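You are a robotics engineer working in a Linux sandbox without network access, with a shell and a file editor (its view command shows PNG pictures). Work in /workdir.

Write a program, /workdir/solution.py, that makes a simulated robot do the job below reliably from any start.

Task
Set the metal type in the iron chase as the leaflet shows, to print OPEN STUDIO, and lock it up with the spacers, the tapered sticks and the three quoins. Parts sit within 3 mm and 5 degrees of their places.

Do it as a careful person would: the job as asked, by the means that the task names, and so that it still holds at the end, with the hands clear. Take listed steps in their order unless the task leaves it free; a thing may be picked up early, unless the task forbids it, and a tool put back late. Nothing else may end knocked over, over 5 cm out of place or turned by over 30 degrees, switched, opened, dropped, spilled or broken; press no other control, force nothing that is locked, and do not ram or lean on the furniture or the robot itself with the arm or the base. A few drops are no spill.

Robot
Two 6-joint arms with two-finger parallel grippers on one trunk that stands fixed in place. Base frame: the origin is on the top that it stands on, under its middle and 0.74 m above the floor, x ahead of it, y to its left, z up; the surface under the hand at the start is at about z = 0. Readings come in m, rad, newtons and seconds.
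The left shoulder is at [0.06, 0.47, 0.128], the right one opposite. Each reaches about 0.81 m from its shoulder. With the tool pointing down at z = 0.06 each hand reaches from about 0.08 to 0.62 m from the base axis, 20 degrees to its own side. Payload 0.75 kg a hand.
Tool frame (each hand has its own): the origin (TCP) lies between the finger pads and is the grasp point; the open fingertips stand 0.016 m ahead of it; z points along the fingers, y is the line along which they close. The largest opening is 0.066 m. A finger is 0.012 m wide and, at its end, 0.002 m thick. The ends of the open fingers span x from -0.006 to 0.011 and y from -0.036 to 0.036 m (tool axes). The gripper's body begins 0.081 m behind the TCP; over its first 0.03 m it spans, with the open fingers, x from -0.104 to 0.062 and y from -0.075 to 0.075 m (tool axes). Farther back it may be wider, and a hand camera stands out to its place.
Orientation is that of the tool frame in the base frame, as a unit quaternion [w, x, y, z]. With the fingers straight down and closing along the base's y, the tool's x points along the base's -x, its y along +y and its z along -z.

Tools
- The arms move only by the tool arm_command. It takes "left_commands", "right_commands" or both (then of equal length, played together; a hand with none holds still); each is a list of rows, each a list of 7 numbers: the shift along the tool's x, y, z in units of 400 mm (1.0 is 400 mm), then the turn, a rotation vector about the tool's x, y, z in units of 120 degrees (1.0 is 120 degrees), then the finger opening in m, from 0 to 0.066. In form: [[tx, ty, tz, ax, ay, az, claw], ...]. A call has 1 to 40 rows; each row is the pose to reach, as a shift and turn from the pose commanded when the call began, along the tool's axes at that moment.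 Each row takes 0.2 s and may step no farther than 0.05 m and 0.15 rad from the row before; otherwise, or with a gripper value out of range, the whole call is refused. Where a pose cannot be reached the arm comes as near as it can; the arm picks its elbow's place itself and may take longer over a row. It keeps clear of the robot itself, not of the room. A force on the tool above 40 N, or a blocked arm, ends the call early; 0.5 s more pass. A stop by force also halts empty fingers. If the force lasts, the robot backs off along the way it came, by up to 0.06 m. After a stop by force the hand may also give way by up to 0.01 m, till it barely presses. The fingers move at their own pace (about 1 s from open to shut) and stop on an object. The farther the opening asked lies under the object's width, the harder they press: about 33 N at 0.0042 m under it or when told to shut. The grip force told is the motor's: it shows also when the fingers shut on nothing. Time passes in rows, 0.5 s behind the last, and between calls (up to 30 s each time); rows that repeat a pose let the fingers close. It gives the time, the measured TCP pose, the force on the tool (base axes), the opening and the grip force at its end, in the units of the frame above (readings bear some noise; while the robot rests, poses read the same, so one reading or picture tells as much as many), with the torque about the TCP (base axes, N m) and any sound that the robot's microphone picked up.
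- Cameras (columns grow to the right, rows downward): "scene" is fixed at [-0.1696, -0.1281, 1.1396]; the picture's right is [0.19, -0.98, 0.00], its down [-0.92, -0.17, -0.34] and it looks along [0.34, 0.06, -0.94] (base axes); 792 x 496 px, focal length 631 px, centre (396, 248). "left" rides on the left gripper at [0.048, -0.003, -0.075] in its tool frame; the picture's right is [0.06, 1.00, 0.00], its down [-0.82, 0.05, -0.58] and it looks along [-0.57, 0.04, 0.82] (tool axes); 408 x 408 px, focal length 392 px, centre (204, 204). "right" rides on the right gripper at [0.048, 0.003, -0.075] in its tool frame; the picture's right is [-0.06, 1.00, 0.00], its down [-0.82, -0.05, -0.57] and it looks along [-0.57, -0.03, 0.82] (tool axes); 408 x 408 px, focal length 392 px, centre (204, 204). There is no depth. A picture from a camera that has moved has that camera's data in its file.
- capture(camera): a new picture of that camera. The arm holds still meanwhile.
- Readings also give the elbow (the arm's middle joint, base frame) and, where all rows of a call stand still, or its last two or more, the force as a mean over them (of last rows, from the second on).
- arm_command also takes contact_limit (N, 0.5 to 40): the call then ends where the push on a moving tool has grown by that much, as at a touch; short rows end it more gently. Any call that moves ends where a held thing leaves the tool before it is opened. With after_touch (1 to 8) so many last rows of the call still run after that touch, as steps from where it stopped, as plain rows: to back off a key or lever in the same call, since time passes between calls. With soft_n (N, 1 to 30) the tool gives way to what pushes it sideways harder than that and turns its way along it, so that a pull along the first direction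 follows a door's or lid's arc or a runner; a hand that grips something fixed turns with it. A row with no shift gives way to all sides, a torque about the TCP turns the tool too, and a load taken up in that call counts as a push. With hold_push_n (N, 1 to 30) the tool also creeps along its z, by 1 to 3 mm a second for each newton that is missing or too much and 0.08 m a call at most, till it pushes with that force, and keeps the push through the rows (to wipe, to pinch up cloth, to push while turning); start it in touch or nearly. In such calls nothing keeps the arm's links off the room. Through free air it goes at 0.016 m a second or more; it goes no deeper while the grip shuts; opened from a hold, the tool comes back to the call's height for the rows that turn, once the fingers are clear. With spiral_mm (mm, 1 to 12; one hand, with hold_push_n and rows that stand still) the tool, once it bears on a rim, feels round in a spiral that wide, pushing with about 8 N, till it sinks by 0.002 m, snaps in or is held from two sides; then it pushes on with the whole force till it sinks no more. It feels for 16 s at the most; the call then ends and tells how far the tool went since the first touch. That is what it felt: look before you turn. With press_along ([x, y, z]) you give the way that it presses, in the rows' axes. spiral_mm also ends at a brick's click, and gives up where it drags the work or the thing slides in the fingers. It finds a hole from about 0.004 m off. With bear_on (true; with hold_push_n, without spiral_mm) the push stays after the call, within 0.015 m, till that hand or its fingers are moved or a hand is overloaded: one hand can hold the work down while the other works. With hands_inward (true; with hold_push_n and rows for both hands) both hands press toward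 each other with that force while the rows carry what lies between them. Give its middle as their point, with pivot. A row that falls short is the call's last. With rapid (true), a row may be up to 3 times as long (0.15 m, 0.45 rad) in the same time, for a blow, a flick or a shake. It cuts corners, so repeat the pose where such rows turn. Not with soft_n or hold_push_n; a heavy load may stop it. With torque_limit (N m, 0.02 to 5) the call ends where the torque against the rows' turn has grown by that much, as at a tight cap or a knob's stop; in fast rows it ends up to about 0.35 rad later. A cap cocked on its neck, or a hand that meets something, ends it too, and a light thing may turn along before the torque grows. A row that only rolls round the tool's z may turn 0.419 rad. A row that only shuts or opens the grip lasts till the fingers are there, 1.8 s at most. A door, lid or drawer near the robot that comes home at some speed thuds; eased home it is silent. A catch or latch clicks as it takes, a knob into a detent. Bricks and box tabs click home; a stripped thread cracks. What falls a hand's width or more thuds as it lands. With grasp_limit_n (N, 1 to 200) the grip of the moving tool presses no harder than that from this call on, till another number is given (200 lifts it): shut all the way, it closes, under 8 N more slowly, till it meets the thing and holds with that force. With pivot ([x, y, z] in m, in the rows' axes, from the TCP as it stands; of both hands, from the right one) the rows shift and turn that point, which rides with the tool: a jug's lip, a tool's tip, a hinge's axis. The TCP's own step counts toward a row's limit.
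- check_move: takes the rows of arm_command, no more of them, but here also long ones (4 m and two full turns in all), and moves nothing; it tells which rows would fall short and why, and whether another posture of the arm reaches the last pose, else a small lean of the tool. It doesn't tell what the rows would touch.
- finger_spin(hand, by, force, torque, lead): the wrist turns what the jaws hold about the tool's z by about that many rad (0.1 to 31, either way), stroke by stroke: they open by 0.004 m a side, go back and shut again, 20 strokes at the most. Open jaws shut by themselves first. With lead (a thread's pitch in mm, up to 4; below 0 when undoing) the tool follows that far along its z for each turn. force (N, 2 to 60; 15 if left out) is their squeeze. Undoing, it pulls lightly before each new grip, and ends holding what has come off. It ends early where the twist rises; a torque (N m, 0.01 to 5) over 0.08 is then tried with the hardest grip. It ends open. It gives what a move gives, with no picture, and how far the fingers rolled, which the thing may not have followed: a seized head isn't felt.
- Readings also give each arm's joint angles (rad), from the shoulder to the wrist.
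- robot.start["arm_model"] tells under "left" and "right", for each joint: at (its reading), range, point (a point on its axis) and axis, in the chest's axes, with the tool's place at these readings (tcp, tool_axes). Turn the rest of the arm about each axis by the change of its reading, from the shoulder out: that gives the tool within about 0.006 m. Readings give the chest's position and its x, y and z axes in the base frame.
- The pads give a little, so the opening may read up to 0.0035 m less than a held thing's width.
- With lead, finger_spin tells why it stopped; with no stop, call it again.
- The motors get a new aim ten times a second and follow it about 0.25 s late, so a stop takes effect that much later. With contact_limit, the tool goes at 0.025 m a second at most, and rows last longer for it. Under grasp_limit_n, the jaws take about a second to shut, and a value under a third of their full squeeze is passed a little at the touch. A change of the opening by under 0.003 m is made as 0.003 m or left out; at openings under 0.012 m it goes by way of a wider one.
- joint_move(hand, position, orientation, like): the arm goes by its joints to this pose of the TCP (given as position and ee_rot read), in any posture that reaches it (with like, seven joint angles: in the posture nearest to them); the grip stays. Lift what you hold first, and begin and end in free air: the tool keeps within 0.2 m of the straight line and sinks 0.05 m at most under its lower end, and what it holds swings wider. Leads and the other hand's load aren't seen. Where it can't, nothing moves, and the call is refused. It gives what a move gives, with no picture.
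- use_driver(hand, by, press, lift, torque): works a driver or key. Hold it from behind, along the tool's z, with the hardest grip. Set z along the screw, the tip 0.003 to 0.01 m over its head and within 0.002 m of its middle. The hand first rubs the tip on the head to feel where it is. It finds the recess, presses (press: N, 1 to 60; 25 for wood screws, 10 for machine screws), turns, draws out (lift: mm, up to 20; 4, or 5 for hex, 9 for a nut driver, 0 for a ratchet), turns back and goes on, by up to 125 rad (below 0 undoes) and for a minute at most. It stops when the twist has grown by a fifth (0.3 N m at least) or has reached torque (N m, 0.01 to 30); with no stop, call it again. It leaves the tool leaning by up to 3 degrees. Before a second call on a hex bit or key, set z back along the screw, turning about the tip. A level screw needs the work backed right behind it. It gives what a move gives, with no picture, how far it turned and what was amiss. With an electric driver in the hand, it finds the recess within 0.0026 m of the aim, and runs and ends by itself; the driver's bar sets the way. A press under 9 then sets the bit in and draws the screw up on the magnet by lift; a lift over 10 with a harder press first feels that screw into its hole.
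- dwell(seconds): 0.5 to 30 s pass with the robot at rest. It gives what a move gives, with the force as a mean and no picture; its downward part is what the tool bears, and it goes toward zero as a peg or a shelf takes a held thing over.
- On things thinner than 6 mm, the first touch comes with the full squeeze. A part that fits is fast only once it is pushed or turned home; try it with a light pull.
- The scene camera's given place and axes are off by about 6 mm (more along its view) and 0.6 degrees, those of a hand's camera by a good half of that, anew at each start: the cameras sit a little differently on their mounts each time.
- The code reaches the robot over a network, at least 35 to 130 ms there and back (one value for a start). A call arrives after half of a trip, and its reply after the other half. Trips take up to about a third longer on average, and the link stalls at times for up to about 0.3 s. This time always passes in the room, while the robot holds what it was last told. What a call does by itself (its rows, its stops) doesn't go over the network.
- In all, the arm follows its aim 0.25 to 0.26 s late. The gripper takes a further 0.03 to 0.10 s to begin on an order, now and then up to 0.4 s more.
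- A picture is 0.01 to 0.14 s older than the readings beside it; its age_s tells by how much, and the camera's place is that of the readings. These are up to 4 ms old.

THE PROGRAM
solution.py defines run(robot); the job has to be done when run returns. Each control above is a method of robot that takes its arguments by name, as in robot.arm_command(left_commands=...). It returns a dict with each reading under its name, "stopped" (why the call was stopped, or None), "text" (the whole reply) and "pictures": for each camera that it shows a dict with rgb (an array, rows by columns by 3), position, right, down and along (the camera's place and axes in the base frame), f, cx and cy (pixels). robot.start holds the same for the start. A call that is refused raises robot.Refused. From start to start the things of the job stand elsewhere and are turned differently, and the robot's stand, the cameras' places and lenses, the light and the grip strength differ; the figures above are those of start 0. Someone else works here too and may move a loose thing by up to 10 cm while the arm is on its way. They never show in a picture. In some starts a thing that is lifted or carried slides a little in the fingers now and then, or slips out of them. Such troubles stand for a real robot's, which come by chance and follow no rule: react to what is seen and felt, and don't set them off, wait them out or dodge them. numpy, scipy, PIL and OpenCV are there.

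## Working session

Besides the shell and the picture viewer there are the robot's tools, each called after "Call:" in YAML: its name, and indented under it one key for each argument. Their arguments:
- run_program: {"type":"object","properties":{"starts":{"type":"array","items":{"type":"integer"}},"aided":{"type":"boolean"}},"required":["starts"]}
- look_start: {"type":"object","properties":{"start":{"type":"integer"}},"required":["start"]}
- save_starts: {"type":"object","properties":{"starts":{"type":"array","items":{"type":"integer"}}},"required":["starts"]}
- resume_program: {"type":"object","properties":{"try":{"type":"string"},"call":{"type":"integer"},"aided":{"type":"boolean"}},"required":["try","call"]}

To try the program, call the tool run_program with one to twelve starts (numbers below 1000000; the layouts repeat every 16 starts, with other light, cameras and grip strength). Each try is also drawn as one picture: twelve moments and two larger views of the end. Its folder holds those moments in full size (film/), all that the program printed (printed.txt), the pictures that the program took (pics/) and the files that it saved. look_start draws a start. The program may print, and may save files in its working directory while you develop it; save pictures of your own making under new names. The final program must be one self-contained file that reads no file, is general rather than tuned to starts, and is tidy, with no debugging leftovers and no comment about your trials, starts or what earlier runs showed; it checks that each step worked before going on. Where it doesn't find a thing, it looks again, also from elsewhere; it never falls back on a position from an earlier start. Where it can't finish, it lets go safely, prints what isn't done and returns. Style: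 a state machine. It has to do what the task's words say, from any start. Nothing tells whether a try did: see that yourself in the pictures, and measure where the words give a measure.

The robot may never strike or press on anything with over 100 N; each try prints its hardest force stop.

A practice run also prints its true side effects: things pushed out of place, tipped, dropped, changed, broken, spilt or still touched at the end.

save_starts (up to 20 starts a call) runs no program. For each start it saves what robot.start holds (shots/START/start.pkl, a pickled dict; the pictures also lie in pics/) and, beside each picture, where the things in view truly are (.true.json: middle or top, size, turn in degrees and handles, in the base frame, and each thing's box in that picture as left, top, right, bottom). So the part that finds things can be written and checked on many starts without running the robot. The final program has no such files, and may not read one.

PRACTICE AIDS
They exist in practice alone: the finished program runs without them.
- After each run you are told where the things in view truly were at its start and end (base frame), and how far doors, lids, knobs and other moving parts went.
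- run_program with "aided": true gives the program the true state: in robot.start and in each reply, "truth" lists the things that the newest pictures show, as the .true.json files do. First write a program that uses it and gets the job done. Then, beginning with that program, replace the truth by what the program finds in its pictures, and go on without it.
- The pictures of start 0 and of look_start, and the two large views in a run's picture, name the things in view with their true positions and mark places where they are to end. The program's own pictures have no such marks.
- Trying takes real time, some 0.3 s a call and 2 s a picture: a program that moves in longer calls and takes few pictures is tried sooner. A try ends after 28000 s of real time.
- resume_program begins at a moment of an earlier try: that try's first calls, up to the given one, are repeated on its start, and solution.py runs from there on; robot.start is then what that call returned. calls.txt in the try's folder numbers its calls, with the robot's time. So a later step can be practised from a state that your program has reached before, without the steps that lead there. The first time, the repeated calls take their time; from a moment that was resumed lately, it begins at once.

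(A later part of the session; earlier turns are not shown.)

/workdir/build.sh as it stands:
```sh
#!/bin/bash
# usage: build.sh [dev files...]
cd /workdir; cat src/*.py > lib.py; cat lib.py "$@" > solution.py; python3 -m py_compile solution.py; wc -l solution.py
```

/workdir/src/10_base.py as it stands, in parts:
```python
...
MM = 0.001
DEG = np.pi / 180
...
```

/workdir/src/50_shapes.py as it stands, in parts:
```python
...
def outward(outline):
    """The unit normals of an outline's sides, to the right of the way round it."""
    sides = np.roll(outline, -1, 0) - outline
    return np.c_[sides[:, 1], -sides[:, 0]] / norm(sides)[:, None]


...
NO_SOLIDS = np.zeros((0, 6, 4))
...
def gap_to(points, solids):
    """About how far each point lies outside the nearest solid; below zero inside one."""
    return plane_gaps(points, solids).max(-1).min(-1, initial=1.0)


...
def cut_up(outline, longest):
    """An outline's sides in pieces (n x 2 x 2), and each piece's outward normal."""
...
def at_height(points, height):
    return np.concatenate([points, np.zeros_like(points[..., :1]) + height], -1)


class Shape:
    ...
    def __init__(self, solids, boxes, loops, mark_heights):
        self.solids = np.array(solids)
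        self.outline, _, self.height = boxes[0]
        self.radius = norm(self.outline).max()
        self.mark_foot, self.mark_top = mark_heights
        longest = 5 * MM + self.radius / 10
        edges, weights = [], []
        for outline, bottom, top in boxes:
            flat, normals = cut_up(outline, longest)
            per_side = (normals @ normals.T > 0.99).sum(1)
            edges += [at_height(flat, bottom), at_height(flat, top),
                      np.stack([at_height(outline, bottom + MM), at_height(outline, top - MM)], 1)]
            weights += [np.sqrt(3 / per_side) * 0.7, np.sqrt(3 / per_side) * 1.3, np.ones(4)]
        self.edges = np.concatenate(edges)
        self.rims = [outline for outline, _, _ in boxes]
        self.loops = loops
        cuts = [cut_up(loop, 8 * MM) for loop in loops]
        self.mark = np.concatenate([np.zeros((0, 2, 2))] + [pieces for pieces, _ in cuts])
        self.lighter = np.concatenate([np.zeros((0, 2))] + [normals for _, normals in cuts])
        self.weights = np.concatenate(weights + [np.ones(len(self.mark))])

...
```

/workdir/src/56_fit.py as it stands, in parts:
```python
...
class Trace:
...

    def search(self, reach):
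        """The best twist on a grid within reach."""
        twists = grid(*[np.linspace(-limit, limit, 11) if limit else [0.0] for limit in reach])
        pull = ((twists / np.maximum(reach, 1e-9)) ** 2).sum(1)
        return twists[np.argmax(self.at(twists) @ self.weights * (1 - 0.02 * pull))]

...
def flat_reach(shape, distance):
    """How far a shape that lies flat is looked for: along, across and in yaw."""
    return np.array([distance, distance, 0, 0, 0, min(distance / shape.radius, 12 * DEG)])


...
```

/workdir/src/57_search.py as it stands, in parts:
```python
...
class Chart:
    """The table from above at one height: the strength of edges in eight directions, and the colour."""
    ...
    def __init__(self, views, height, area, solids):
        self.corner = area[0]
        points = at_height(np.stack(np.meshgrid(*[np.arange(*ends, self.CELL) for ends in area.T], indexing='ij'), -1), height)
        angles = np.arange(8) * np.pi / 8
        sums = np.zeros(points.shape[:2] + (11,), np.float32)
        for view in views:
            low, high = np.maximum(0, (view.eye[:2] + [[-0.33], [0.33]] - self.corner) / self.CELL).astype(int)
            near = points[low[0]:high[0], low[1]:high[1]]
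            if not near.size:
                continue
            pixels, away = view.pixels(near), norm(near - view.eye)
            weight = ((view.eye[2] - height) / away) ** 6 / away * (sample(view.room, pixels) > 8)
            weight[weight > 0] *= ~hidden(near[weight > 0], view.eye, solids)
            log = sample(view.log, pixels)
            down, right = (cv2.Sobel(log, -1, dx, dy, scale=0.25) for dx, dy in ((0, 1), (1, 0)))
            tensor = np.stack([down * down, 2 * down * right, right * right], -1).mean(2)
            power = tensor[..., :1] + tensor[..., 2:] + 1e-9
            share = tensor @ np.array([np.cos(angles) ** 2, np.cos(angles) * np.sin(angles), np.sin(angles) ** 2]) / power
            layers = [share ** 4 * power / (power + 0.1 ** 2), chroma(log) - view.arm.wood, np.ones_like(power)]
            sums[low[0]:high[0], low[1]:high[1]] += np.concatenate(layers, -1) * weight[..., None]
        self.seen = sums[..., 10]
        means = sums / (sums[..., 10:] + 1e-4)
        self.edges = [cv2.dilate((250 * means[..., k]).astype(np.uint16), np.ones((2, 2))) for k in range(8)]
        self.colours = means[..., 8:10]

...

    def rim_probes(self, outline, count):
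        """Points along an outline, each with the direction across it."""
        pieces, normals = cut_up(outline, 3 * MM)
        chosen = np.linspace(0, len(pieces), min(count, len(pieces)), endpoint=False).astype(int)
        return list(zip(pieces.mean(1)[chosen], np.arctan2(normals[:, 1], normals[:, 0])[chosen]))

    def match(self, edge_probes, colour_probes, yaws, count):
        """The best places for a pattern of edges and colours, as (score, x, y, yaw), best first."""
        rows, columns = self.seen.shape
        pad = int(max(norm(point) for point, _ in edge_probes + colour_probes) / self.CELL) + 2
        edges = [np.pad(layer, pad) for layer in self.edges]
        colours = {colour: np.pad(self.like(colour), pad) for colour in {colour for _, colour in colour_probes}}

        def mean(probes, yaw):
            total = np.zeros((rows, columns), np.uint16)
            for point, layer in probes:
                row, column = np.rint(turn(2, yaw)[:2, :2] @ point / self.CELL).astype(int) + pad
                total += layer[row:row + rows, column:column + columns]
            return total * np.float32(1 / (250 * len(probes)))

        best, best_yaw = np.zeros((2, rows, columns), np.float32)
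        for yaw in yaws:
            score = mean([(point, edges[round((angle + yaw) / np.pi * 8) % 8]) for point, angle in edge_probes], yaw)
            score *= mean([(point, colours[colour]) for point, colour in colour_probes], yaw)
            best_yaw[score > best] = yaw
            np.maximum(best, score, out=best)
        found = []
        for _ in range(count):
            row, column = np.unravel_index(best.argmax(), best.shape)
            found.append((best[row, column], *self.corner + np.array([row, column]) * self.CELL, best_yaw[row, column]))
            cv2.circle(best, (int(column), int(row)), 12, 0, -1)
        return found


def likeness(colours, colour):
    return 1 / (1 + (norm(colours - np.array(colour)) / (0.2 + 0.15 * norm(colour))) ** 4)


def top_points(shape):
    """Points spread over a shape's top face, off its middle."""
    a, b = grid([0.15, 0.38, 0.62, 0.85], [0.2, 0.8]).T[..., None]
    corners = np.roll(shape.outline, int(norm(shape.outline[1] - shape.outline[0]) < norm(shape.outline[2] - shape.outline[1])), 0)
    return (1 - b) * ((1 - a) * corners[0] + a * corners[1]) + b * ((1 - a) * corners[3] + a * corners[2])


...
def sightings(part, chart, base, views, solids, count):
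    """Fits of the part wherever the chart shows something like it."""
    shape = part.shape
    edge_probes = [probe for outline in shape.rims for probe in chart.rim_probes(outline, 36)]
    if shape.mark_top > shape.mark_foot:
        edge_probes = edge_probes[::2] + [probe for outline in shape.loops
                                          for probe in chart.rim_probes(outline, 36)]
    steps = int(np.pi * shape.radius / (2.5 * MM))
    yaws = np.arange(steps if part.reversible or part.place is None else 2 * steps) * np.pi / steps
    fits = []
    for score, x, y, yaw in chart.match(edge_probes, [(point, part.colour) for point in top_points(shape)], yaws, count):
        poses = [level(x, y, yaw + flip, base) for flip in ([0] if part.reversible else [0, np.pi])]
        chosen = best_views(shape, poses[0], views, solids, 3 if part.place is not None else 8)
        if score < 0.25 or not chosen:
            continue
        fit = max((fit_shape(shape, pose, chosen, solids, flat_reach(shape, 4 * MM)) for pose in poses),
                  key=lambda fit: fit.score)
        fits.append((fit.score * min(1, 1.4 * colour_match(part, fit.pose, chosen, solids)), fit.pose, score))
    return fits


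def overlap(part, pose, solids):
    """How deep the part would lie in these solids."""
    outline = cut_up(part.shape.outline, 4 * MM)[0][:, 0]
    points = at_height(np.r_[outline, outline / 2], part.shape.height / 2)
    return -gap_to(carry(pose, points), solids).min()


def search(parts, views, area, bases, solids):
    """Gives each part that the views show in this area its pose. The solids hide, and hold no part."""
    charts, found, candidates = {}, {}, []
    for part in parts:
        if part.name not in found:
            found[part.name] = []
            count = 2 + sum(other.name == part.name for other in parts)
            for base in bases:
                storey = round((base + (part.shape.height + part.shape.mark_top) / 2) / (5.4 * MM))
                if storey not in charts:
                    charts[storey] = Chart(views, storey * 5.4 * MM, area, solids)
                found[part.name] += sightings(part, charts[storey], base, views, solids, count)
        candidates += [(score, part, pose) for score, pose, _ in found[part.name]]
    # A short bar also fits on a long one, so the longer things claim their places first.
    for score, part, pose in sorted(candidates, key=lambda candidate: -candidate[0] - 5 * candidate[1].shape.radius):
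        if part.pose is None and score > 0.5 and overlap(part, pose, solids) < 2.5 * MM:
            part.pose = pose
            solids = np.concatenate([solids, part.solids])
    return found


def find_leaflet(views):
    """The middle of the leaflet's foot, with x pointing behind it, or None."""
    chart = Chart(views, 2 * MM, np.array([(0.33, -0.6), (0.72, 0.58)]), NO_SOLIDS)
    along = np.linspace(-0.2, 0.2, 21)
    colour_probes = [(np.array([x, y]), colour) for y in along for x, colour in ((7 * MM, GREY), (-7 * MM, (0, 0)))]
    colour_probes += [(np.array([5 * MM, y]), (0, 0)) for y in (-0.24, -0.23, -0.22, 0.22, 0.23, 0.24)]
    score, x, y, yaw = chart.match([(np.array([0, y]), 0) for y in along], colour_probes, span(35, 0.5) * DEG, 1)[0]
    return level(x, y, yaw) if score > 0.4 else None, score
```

View /workdir/view/a.png

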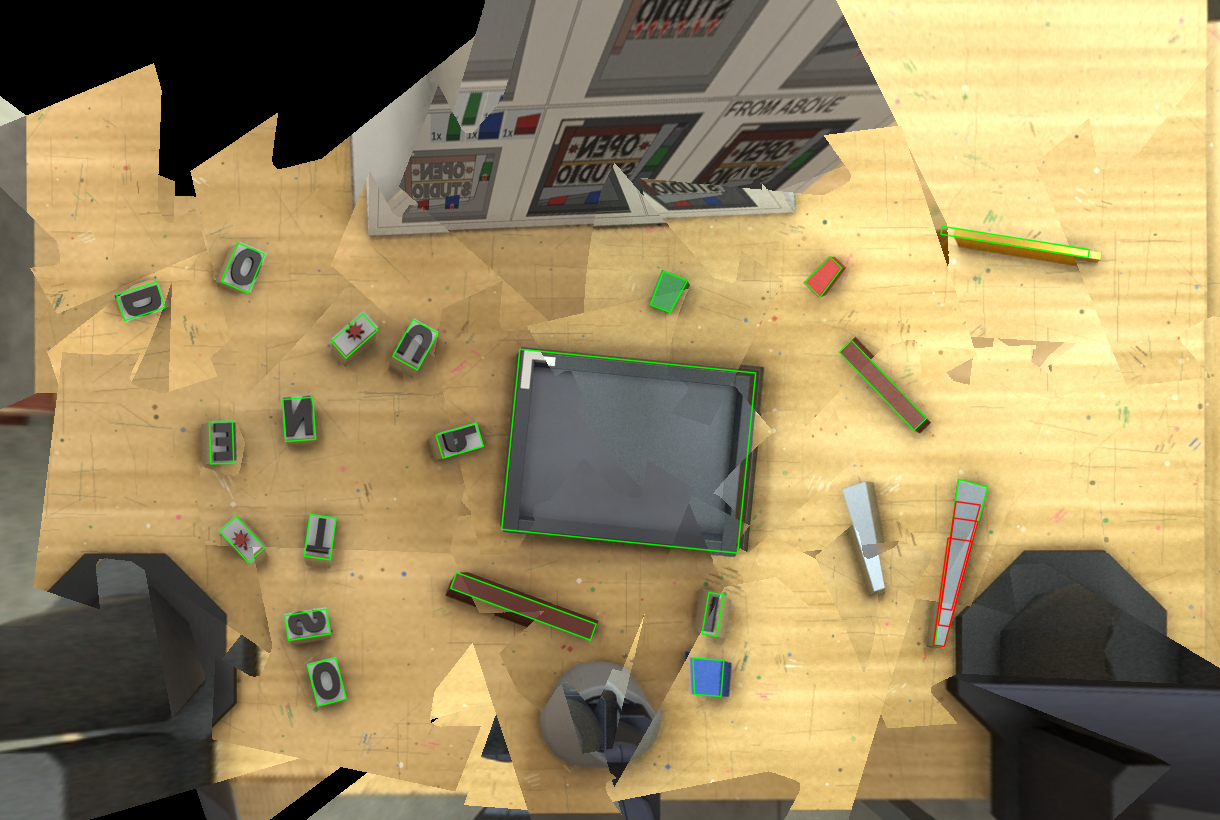

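```bash
cd /workdir && python3 - <<'EOF'
import re
p='src/57_search.py'; s=open(p).read()
s=s.replace('''    def rim_probes(self, outline, count):
        """Points along an outline, each with the direction across it."""
        pieces, normals = cut_up(outline, 3 * MM)
        chosen = np.linspace(0, len(pieces), min(count, len(pieces)), endpoint=False).astype(int)
        return list(zip(pieces.mean(1)[chosen], np.arctan2(normals[:, 1], normals[:, 0])[chosen]))

    def match(self, edge_probes, colour_probes, yaws, count):
        """The best places for a pattern of edges and colours, as (score, x, y, yaw), best first."""
''','''    def match(self, edge_probes, colour_probes, yaws, count, taken=NO_SOLIDS):
        """The best places, outside the taken solids, for a pattern of edges and colours: (score, x, y, yaw)."""
''')
s=s.replace('''        found = []
        for _ in range(count):
            row, column = np.unravel_index(best.argmax(), best.shape)
            found.append((best[row, column], *self.corner + np.array([row, column]) * self.CELL, best_yaw[row, column]))
''','''        best[best > 0.2] *= gap_to(self.points[best > 0.2], taken) > 0
        found = []
        for _ in range(count):
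            row, column = np.unravel_index(best.argmax(), best.shape)
            found.append((best[row, column], *self.points[row, column, :2], best_yaw[row, column]))
''')
s=s.replace('''        self.corner = area[0]
        points = at_height(np.stack(np.meshgrid(*[np.arange(*ends, self.CELL) for ends in area.T], indexing='ij'), -1), height)
''','''        axes = [np.arange(*ends, self.CELL) for ends in area.T]
        self.points = points = at_height(np.stack(np.meshgrid(*axes, indexing='ij'), -1), height)
''').replace("- self.corner) / self.CELL","- area[0]) / self.CELL")
s=s.replace('''def likeness(colours, colour):''','''def probes(pieces, normals, count):
    """About so many points on edge pieces, each with the direction across its edge."""
    step = max(1, round(len(pieces) / count))
    return list(zip(pieces.mean(1), np.arctan2(normals[:, 1], normals[:, 0])))[::step]


def side_probes(outline, per_side):
    """As many probes on each side of an outline, so that a bar's ends count as much as its flanks."""
    shares = (np.arange(per_side) + 1) / (per_side + 1)
    return [(start + (end - start) * share, np.arctan2(normal[1], normal[0]))
            for start, end, normal in zip(outline, np.roll(outline, -1, 0), outward(outline)) for share in shares]


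def likeness(colours, colour):''')
s=s.replace('''    edge_probes = [probe for outline in shape.rims for probe in chart.rim_probes(outline, 36)]
    if shape.mark_top > shape.mark_foot:
        edge_probes = edge_probes[::2] + [probe for outline in shape.loops
                                          for probe in chart.rim_probes(outline, 36)]
''','''    if shape.mark_top > shape.mark_foot:
        edge_probes = side_probes(shape.outline, 4) + [probe for outline in shape.loops
                                                       for probe in probes(*cut_up(outline, 3 * MM), 36)]
    else:
        edge_probes = [probe for outline in shape.rims
                       for probe in side_probes(outline, 4) + probes(*cut_up(outline, 3 * MM), 20)]
''')
s=s.replace('''    for score, x, y, yaw in chart.match(edge_probes, [(point, part.colour) for point in top_points(shape)], yaws, count):''',
'''    colour_probes = [(point, part.colour) for point in top_points(shape)]
    for score, x, y, yaw in chart.match(edge_probes, colour_probes, yaws, count, solids - (0, 0, 0, 2 * MM)):''')
a=s.index('def search('); b=s.index('def find_leaflet')
s=s[:a]+'''def search(parts, views, area, bases, solids):
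    """Gives each part that the views show in this area its pose. The solids hide, and hold no part."""
    charts, found, fixed = {}, {}, solids
    # A short bar also fits on a long one, so the longer things claim their places first.
    for size in sorted({part.shape.radius // 0.03 for part in parts}, reverse=True):
        candidates = []
        for part in [part for part in parts if part.shape.radius // 0.03 == size]:
            if part.name not in found:
                found[part.name] = []
                count = 2 + sum(other.name == part.name for other in parts)
                for base in bases:
                    storey = round((base + (part.shape.height + part.shape.mark_top) / 2) / (5.4 * MM))
                    if storey not in charts:
                        charts[storey] = Chart(views, storey * 5.4 * MM, area, fixed)
                    found[part.name] += sightings(part, charts[storey], base, views, solids, count)
            candidates += [(score, part, pose) for score, pose, _ in found[part.name]]
        for score, part, pose in sorted(candidates, key=lambda candidate: -candidate[0]):
            if part.pose is None and score > 0.5 and overlap(part, pose, solids) < 2.5 * MM:
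                part.pose = pose
                solids = np.concatenate([solids, part.solids])
    return found


'''+s[b:]
open(p,'w').write(s)
p='src/56_fit.py'; s=open(p).read()
s=s.replace('''    """How far a shape that lies flat is looked for: along, across and in yaw."""
    return np.array([distance, distance, 0, 0, 0, min(distance / shape.radius, 12 * DEG)])''',
'''    """How far a shape that lies flat is looked for: in x, y and yaw. A bar is looked for farther along its length."""
    extent = np.ptp(shape.outline, axis=0)
    return np.r_[distance * np.where(extent > 3 * extent[::-1], 2, 1), 0, 0, 0, min(distance / shape.radius, 12 * DEG)]''')
open(p,'w').write(s)
p='src/50_shapes.py'; s=open(p).read()
s=s.replace("np.sqrt(3 / per_side) * 0.7, np.sqrt(3 / per_side) * 1.3","(3 / per_side) ** 0.7 * 0.7, (3 / per_side) ** 0.7 * 1.3")
open(p,'w').write(s)
EOF
./build.sh dev/hook.py; for s in 0 4 8; do python3 dev/plantest.py runs/008_start$s; done
```

```text
1739 solution.py
short spacer [np.float64(0.93), np.float64(0.63), np.float64(0.46)]
long spacer [np.float64(0.9), np.float64(0.61), np.float64(0.55)]
thin strip [np.float64(0.87), np.float64(0.63), np.float64(0.6)]
short stick [np.float64(0.83), np.float64(0.57), np.float64(0.35)]
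long stick [np.float64(0.83), np.float64(0.54), np.float64(0.35)]
short space r c1.8 w17 l10 drop[ 4. 13.] rest[ 0. 11.] push1 0.2/0.6 see lr 0.8s
long spacer r c0.7 w17 l0 drop[12.  4.] rest[10. -0.] push0 0.2/0.2 see lr 0.9s
star block  l c0.7 w22 l0 drop[ 4. 12.] rest[ 0. 10.] push1 0.3/0.5 see lr 1.8s
N block     l c0.7 w42 l0 drop[12.  4.] rest[10.  0.] push0 0.1/0.1 see lr 1.9s
E block     l c0.7 w42 l0 drop[12.  4.] rest[10.  0.] push0 0.1/0.1 see lr 1.2s
P block     l c0.8 w42 l0 drop[12.  4.] rest[10.  0.] push0 0.1/0.1 see lr 1.1s
O block     l c1.1 w42 l10 drop[13.  4.] rest[11.  1.] push0 0.1/0.1 push1 2.2/0.2 see lr 1.5s
star block  l c1.7 w42 l10 drop[13.  7.] rest[11.  4.] push0 0.6/0.1 push1 -/0.2 see lr 1.4s
thin strip  r c0.9 w8 l0 drop[14.  4.] rest[12.  0.] push0 0.2/0.2 see lr 1.2s
O block     l c0.7 w29 l0 drop[ 4. 12.] rest[ 0. 10.] push1 0.2/0.4 see lr 2.2s
I block     r c0.9 w15 l0 drop[ 4. 14.] rest[ 0. 12.] push1 0.4/0.6 see lr 2.1s
D block     l c0.7 w42 l0 drop[12.  4.] rest[10.  0.] push0 0.1/0.1 see lr 1.9s
U block     l c0.7 w42 l0 drop[12.  4.] rest[10. -0.] push0 0.1/0.1 see lr 1.4s
T block     l c0.8 w42 l0 drop[12.  4.] rest[10.  0.] push0 0.1/0.1 see lr 1.3s
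S block     l c0.9 w42 l10 drop[13.  4.] rest[10.  0.] push0 0.2/0.1 see lr 0.8s
short stick r c1.6 w19 l0 drop[ 7. 12.] rest[ 0. 12.] push1 -/5.1 see lr 4.6s
long stick  r c2.8 w21 l0 drop[12.  2.] rest[12.  0.] push0 4.2/4.2 see lr 3.7s
green quoin r c0.2 w36 l0 drop[51. -3.] rest[0. 0.] see lr 0.4s
red quoin   r c1.0 w36 l10 drop[-4. 57.] rest[-1.  9.] push1 0.6/0.7 see lr 0.7s
blue quoin  r c1.7 w36 l20 drop[-3. 51.] rest[0. 0.] see lr 0.5s
short spacer [np.float64(0.93), np.float64(0.57), np.float64(0.5)]
long spacer [np.float64(0.97), np.float64(0.55), np.float64(0.61)]
thin strip [np.float64(0.89), np.float64(0.31), np.float64(0.47)]
short stick [np.float64(0.89), np.float64(0.33), np.float64(0.6)]
long stick [np.float64(0.86), np.float64(0.6), np.float64(0.58)]
short space r c0.7 w17 l0 drop[ 4. 12.] rest[ 0. 10.] push1 0.2/0.2 see lr 0.7s
long spacer r c0.9 w17 l10 drop[13.  4.] rest[10. -0.] push0 0.2/0.2 see lr 0.9s
star block  l c0.7 w42 l0 drop[12.  4.] rest[10.  0.] push0 0.1/0.1 see lr 1.6s
N block     l c0.7 w42 l0 drop[12.  4.] rest[10.  0.] push0 0.1/0.1 see lr 2.0s
E block     l c0.7 w42 l0 drop[12.  4.] rest[10.  0.] push0 0.1/0.1 see lr 0.8s
P block     l c0.7 w42 l0 drop[12.  4.] rest[10. -0.] push0 0.1/0.1 see lr 1.2s
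O block     l c0.7 w42 l0 drop[12.  4.] rest[10. -0.] push0 0.1/0.1 see lr 1.8s
star block  l c0.7 w42 l0 drop[12.  4.] rest[10.  0.] push0 0.5/0.1 see lr 1.6s
thin strip  r c0.9 w8 l0 drop[14.  4.] rest[12.  0.] push0 1.7/0.2 see lr 1.7s
O block     l c0.8 w29 l0 drop[ 4. 12.] rest[ 0. 10.] push1 0.2/0.2 see lr 1.7s
I block     l c0.9 w42 l0 drop[12.  4.] rest[10.  2.] push0 2.8/0.4 push1 0.2/0.2 see lr 2.2s
D block     r c1.1 w27 l10 drop[ 4. 15.] rest[ 0. 13.] push1 0.3/0.2 see lr 0.8s
U block     l c0.7 w42 l0 drop[12.  4.] rest[10.  0.] push0 3.1/0.1 see lr 1.3s
T block     l c0.7 w42 l0 drop[12.  4.] rest[10.  0.] push0 4.3/0.1 see lr 1.4s
S block     l c0.9 w42 l10 drop[13.  4.] rest[10. -0.] push0 -/0.1 see lr 0.8s
short stick r c1.7 w19 l10 drop[ 3. 13.] rest[ 2. 11.] push1 5.6/5.8 push0 -/0.4 see lr 2.3s
long stick  r c1.8 w21 l0 drop[12.  2.] rest[12. -0.] push0 -/4.2 see lr 5.8s
green quoin r c0.9 w36 l10 drop[51. -3.] rest[-0.  0.] see lr 0.5s
red quoin   r c3.6 w19 l20 stage[ 315. -135.] r c0.4 w36 l0 drop[-4. 56.] rest[-1. 20.] push1 1.3/0.1 see lr 5.2s
blue quoin  r c0.0 w36 l0 drop[-3. 51.] rest[0. 0.] see lr 0.4s
short spacer [np.float64(0.96), np.float64(0.51), np.float64(0.49)]
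long spacer [np.float64(0.88), np.float64(0.56), np.float64(0.54)]
thin strip [np.float64(0.89), np.float64(0.54), np.float64(0.44)]
short stick [np.float64(0.86), np.float64(0.26), np.float64(0.58)]
long stick [np.float64(0.93), np.float64(0.65), np.float64(0.38)]
short space l c0.7 w17 l0 drop[ 4. 12.] rest[ 0. 10.] push1 0.3/0.2 see lr 0.9s
long spacer r c0.7 w17 l0 drop[12.  4.] rest[10. -0.] push0 0.2/0.2 see lr 1.1s
star block  l c0.7 w22 l0 drop[ 4. 12.] rest[ 0. 10.] push1 0.5/0.2 see lr 1.9s
N block     l c0.7 w42 l0 drop[12.  4.] rest[10. -0.] push0 0.1/0.1 see lr 1.8s
E block     l c1.3 w42 l0 drop[12.  4.] rest[10. -0.] push0 0.1/0.1 see lr 0.7s
P block     l c0.9 w42 l10 drop[13.  4.] rest[10.  0.] push0 0.2/0.1 see lr 0.8s
O block     l c1.5 w42 l10 drop[13.  4.] rest[11.  1.] push0 0.6/0.1 push1 -/0.2 see lr 1.5s
star block  l c2.1 w42 l20 drop[14.  7.] rest[11.  4.] push0 0.8/0.1 push1 -/0.2 see lr 1.7s
thin strip  r c0.9 w8 l0 drop[14.  4.] rest[12.  0.] push0 0.2/0.2 see lr 1.4s
O block     l c0.7 w29 l0 drop[ 4. 12.] rest[ 0. 10.] push1 0.2/0.2 see lr 2.7s
I block     l c0.9 w15 l0 drop[ 4. 14.] rest[ 0. 12.] push1 0.8/0.2 see lr 2.3s
D block     r c0.9 w42 l10 drop[13.  4.] rest[10.  0.] push0 0.1/0.1 see lr 1.5s
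U block     l c0.9 w42 l0 drop[12.  4.] rest[10.  0.] push0 0.1/0.1 see lr 1.4s
T block     l c0.9 w42 l10 drop[13.  4.] rest[10.  0.] push0 0.2/0.1 see lr 1.0s
S block     l c3.6 w25 l30 drop[ 4. 15.] rest[ 0. 15.] push1 -/0.2 see lr 1.1s
short stick r c1.6 w19 l0 drop[ 7. 12.] rest[ 0. 12.] push1 -/5.1 see lr 4.0s
long stick  r c3.5 w21 l10 drop[11.  2.] rest[11.  0.] push0 3.5/3.5 see lr 4.2s
green quoin r c0.2 w36 l0 drop[51. -3.] rest[ 3. -0.] push0 1.9/0.1 see lr 0.6s
red quoin   r c0.4 w36 l0 drop[-4. 56.] rest[-1. 20.] push1 0.1/0.3 see lr 0.6s
blue quoin  r c0.0 w36 l0 drop[-3. 51.] rest[0. 0.] see lr 0.3s
```

Call:
run_program:
  starts: [0]

```text
start 0: the program crashed; ended at 1202 s after 753 calls; force stops 0; side effects: forme side is still touched; picture: runs/009_start0/film.png
truly, at the start (base frame, m): iron chase middle [0.266, -0.03, 0.012], turned -96.0 degrees; short spacer bar middle [0.331, -0.285, 0.008], turned -46.0 degrees; long spacer bar middle [0.112, 0.076, 0.008], turned 69.0 degrees; star block middle [0.383, 0.244, 0.012], turned -139.0 degrees; letter n block middle [0.3, 0.299, 0.012], turned -86.0 degrees; letter e block middle [0.277, 0.377, 0.012], turned -88.0 degrees; letter p block middle [0.278, 0.139, 0.012], turned 16.0 degrees; letter o block middle [0.451, 0.355, 0.012], turned 67.0 degrees; star block middle [0.18, 0.356, 0.012], turned -48.0 degrees; letter o block middle [0.037, 0.273, 0.012], turned -76.0 degrees; letter i block middle [0.103, -0.114, 0.012], turned -99.0 degrees; letter d block middle [0.419, 0.457, 0.012], turned 18.0 degrees; letter u block middle [0.374, 0.183, 0.012], turned 60.0 degrees; letter t block middle [0.182, 0.279, 0.012], turned 81.0 degrees; letter s block middle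 [0.094, 0.292, 0.012], turned -171.0 degrees; thin spacer strip middle [0.471, -0.43, 0.008], turned 81.0 degrees
truly, at the end (base frame, m): iron chase middle [0.266, -0.03, 0.012], turned -96.0 degrees; short spacer bar middle [0.299, 0.063, 0.016], turned 84.0 degrees; long spacer bar middle [0.335, -0.026, 0.016], turned 84.0 degrees; star block middle [0.299, -0.086, 0.02], turned -96.0 degrees; letter n block middle [0.31, 0.016, 0.02], turned 84.0 degrees; letter e block middle [0.307, -0.01, 0.02], turned -96.0 degrees; letter p block middle [0.305, -0.034, 0.02], turned -96.0 degrees; letter o block middle [0.262, 0.044, 0.02], turned 84.0 degrees; star block middle [0.312, 0.042, 0.02], turned 84.0 degrees; letter o block middle [0.302, -0.06, 0.02], turned 84.0 degrees; letter i block middle [0.26, 0.022, 0.02], turned -96.0 degrees; letter d block middle [0.257, 0.001, 0.02], turned -96.0 degrees; letter u block middle [0.253, -0.026, 0.02], turned -96.0 degrees; letter t block middle [0.252, -0.053, 0.02], turned -96.0 degrees; letter s block middle [0.25, -0.079, 0.02], turned -96.0 degrees; thin spacer strip middle [0.281, -0.019, 0.016], turned 84.0 degrees
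missing ['short stick']
real 445 s, cpu 67 s, done 15
Traceback (most recent call last):
  File "solution.py", line 1734, in run
    try: (globals().get('experiment') or _run)(_Rec(robot))
         ~~~~~~~~~~~~~~~~~~~~~~~~~~~~~~~~~~~~~^^^^^^^^^^^^^
  File "solution.py", line 1686, in run
    Job(robot).run()
    ~~~~~~~~~~~~~~^^
  File "solution.py", line 1484, in run
    state = state()
  File "solution.py", line 1602, in put_down
    drop, rest, _ = landing(bench, part, grasp) if self.carry.stage is None else [self.carry.stage] * 3
    ^^^^^^^^^^^^^
TypeError: cannot unpack non-iterable NoneType object
```

View /workdir/runs/009_start0/film.png

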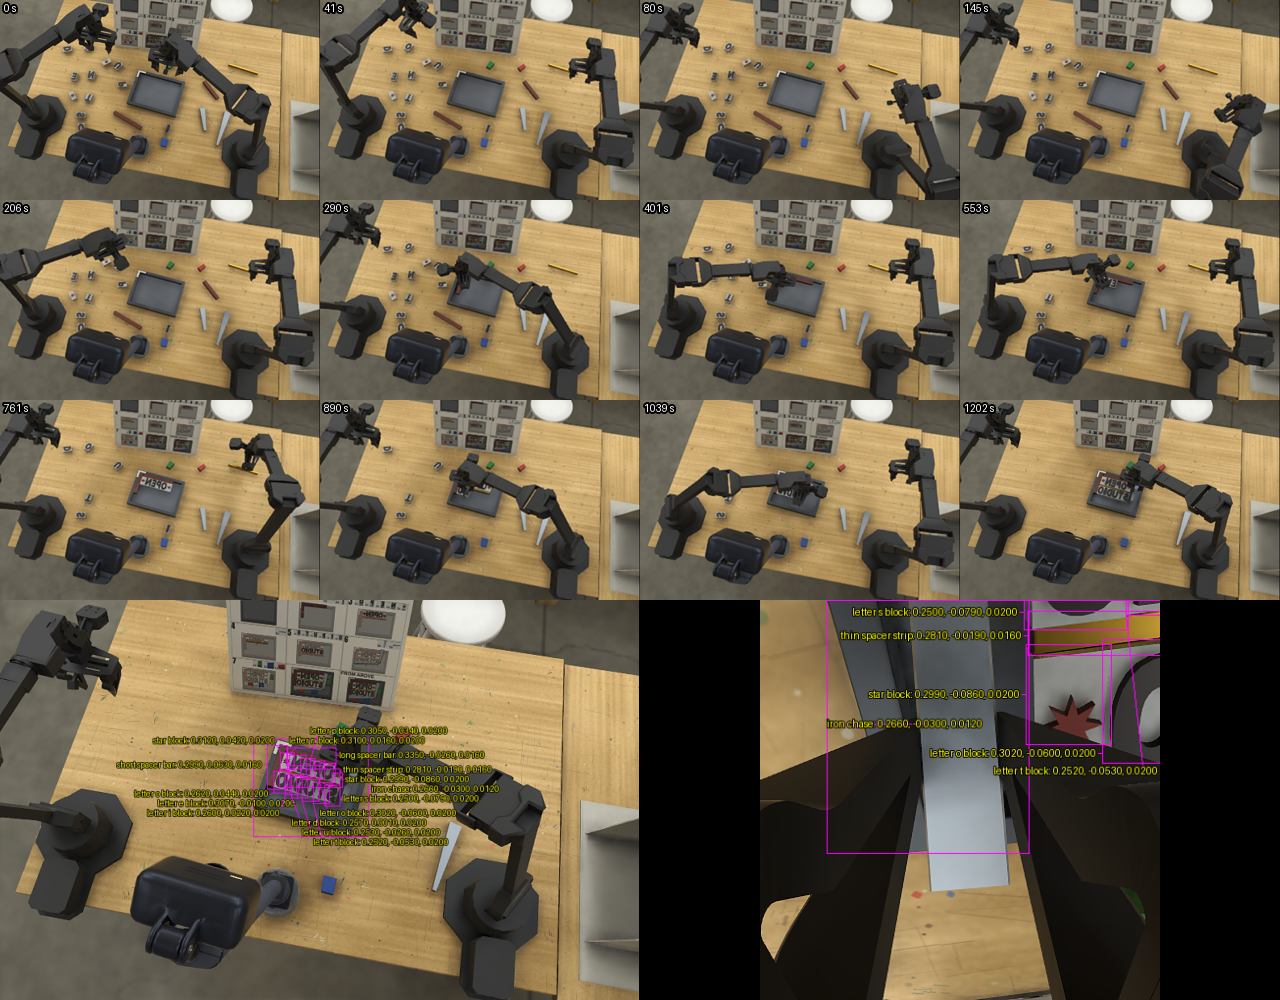

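```bash
cd /workdir && cut -c1-150 runs/009_start0/log.txt | head -90; ls runs/009_start0 runs/009_start0/film
```

```text
66 PRINT missing ['short stick']
135 plan short spacer right cost1.9 w17 lean20 
139 short spacer b0.92 mnan d[-0.8  0.3  0. ][-0.   0.  -0.1] sd0.23 0.9989
142 grip r miss[-0.2  0.1  0.9] F[-1.5 -0.8  3.3] w16.6 0.017
146 held b0.91 mnan d[0.  0.  0.3][-0.   0.1 -0. ] sd1.50
146 chase b0.68 mnan d[ 0.3  0.1 -0. ][ 0.   0.  -0.1] sd0.55
148 over r miss[ 0.7 -0.5  2.2] F[ -3.8 -13.2  -2.9] w16.6
149 down r miss[1.  0.2 1.6] F[-0.5  1.8  2.1] w16.6
150 slid r miss[-0.2  0.   0.5] F[ -5.  -14.5  -0.9] w16.6
154 chase b0.77 m0.97 d[ 0.1  0.1 -0. ][ 0.  0. -0.] sd0.22
154 short spacer b0.85 mnan d[ 0.4  0.1 -0. ][ 0.   0.  -0.4] sd0.22 0.9982
154 offset mean[ 0.4 12.1] max[ 0.5 12.5]
154 push 1 0.01361 right cost0.5 lean10 face[-17.8  -0.    3.1] way[ 1.8 18. ]
160 behind r miss[0.  0.1 0.4] F[0.9 1.5 3. ] w0.0
161 pushed r miss[-0.6  1.8 -0.2] F[ -6.9 -14.6   2.3] w0.0
166 chase b0.87 m0.96 d[-0.   0.2 -0. ][0.  0.  0.1] sd0.22
166 short spacer b0.72 mnan d[-1.   0.3  0. ][ 0.  -0.   0.4] sd0.25 0.9981
166 offset mean[-0.6  0.3] max[-0.6  0.4]
166 plan long spacer right cost0.7 w17 lean0 
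169 long spacer b0.93 mnan d[-0.3  0.9  0. ][-0.  -0.   0.1] sd0.32 0.9941
172 grip r miss[0.4 1.  1.7] F[-0.5 -6.2  3.7] w16.6 0.017
175 held b0.92 mnan d[-0.  -0.4 -0.2][-0.1 -0.   0.1] sd2.38
175 chase b0.77 m0.93 d[-0.5 -0.5  0. ][-0.   0.   0.2] sd0.63
180 over r miss[3.  2.6 3.2] F[-2.5 -3.3 -1.1] w16.6
181 down r miss[2.4 1.2 1.4] F[1.  1.4 0.9] w16.6
182 slid r miss[2.6 0.6 0.8] F[ -7.6 -12.7  -0.7] w16.6
186 chase b0.87 m0.97 d[ 0.   0.8 -0. ][0.  0.  0.1] sd0.21
186 long spacer b0.91 mnan d[ 2.4  0.2 -0. ][-0.   0.   0.5] sd0.29 0.9999
186 offset mean[12.4  0.2] max[13.   0.3]
186 push 0 0.01394 right cost0.2 lean14 face[17.9 -0.   4.5] way[18.4 -1.7]
188 behind r miss[-0.4  0.7 -0.5] F[0.8 0.9 2.9] w0.0
189 pushed r miss[ 3.1 -2.3  0.7] F[-4.6 -9.4 -0.2] w0.0
193 chase b0.84 m0.96 d[-0.   0.1 -0. ][ 0.  0. -0.] sd0.22
193 long spacer b0.94 mnan d[ 0.9  0.1 -0. ][ 0.   0.  -0.2] sd0.26 0.9999
193 offset mean[0.9 0.4] max[1.3 0.4]
193 push 0 0.00343 right cost0.2 lean14 face[ 7.7 -0.   1.9] way[ 7.9 -0.8]
199 behind r miss[ 2.4 -1.3 -0.6] F[0.9 1.2 2.7] w0.0
200 pushed r miss[ 3.4 -2.8  0.6] F[-5.7 -9.4  0.7] w0.0
204 chase b0.88 m0.96 d[ 0.5 -0.6 -0. ][-0.   0.  -0.1] sd0.21
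204 long spacer b0.92 mnan d[-0.7  0.2 -0. ][-0.   0.  -0.2] sd0.23 0.9997
204 offset mean[-0.7  0.5] max[-0.6  0.5]
204 plan star block left cost0.8 w42 lean0 
208 star block b0.77 m0.91 d[ 0.  -0.3 -0. ][0.  0.  0.1] sd0.09 0.7593
211 grip l miss[ 0.4 -0.9  0.9] F[ 1.1 -1.5 10.3] w41.4 0.042
215 held b0.89 m0.79 d[ 0.3 -1.  -1. ][-0.6 -0.1  0.1] sd0.61
215 chase bnan m0.91 d[-0.3 -0.4  0. ][-0.   0.  -0.1] sd0.69
217 over l miss[ 0.7 -0.1  1.9] F[  5.4 -10.1  -3.4] w41.4
218 down l miss[-0.1  0.3  1.9] F[ 0.7 -1.6  0.5] w41.4
219 slid l miss[1.3 1.  1.1] F[  7.5 -12.   -3.9] w41.4
223 chase b0.92 m0.97 d[-0.5 -0.   0. ][-0.  0. -0.] sd0.48
223 star block b0.87 m0.88 d[1.4 1.5 0. ][-0.   0.  -0.8] sd0.12 0.9795
223 offset mean[11.4  1.5] max[11.5  1.7]
223 push 0 0.01286 left cost0.1 lean5 face[17.3 -0.   1.7] way[17.3 -1.7]
227 behind l miss[-0.1  0.1 -0.7] F[ 0.1 -1.2  2.3] w0.0
228 pushed l miss[2.4 1.4 0.4] F[-4.8  8.5  1.2] w0.0
232 chase b0.79 m0.97 d[0.1 0.2 0. ][-0.  -0.  -0.1] sd0.19
232 star block b0.99 m0.88 d[0.4 1.  0. ][-0.  -0.   0.5] sd0.12 0.9984
232 offset mean[0.4 2.4] max[0.4 2.5]
232 push 1 0.00391 left cost0.3 lean5 face[8.4 0.  0.8] way[0.8 8.4]
234 behind l miss[ 0.4 -0.4  0.6] F[ 1.7 -2.1  3.3] w0.0
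235 pushed l miss[1.5 1.1 0.2] F[  7.2 -15.7  -1.1] w0.0
239 chase b0.74 m0.97 d[ 0.2 -0.2  0. ][ 0. -0.  0.] sd0.28
239 star block b0.99 m0.90 d[ 0.3 -0.3  0. ][ 0. -0.  0.] sd0.11 0.9718
239 offset mean[ 0.6 -0.3] max[ 0.7 -0.2]
239 plan N block left cost0.6 w42 lean0 
241 N block b0.83 m0.76 d[ 0.2 -0.1  0. ][-0.   0.   0.1] sd0.08 0.9948
244 grip l miss[-0.4 -0.8  0.7] F[ 2.8 -1.7 10. ] w41.6 0.042
248 held b0.41 m0.68 d[ 0.1 -0.3  0.7][-1.1  0.4 -0. ] sd0.33
248 chase b0.88 m0.95 d[-1.2 -0.3  0. ][-0.   0.   0.6] sd0.56
252 over l miss[0.1 0.3 0.2] F[ 0.6 -1.2 -8.3] w41.6
253 down l miss[-0.8 -0.4 -0.9] F[ 0.5 -2.2  1.3] w41.6
254 slid l miss[ 0.6  0.8 -0.7] F[ 2.  -5.6 -0.7] w41.6
258 chase b0.91 m0.96 d[0.5 0.2 0. ][-0.   0.  -0.3] sd0.53
258 N block b0.78 m0.78 d[0.1 0.2 0. ][-0.   0.   0.3] sd0.11 0.9849
258 offset mean[10.1  0.2] max[10.1  0.3]
258 push 0 0.01157 left cost0.1 lean5 face[16.  -0.   1.5] way[16.  -1.5]
264 behind l miss[-0.3  0.4 -0.7] F[ 0.3 -0.9  3.3] w0.0
265 pushed l miss[2.9 1.7 0.1] F[-6.3 10.9  1.2] w0.0
269 chase b0.79 m0.97 d[ 0.7 -0.2  0. ][-0.  -0.  -0.4] sd0.17
269 N block b0.99 m0.72 d[0.6 2.  0. ][ 0.  -0.  -0.1] sd0.11 0.9866
269 offset mean[0.6 2.2] max[0.6 2.2]
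269 push 1 0.003687 left cost0.2 lean5 face[ 8.1 -0.   0.8] way[0.8 8.1]
271 behind l miss[ 0.5 -0.4  1. ] F[ 0.1 -2.   2.7] w0.0
272 pushed l miss[1.5 1.7 0.5] F[  8.3 -18.   -2.4] w0.0
276 chase b0.74 m0.81 d[-0.2  0.9  0. ][0.  0.  0.1] sd0.33
276 N block b0.79 m0.80 d[ 0.3 -0.6  0. ][-0.   0.  -0.8] sd0.12 0.9971
276 offset mean[ 0.9 -0.6] max[ 1.1 -0.4]
276 push 0 0.003417 left cost0.1 lean5 face[ 7.9 -0.   0.8] way[ 7.9 -0.8]
278 behind l miss[1.6 0.4 0.3] F[ 1.2 -0.6  3.9] w0.0
279 pushed l miss[2.6 0.6 0.1] F[-6.4 11.5  2.3] w0.0
runs/009_start0:
calls.txt
film
film.png
log.txt
pics
printed.txt
rec.pkl
solution.py

runs/009_start0/film:
00_0s.png
01_41s.png
02_80s.png
03_145s.png
04_206s.png
05_290s.png
06_401s.png
07_553s.png
08_761s.png
09_890s.png
10_1039s.png
11_1202s.png
```

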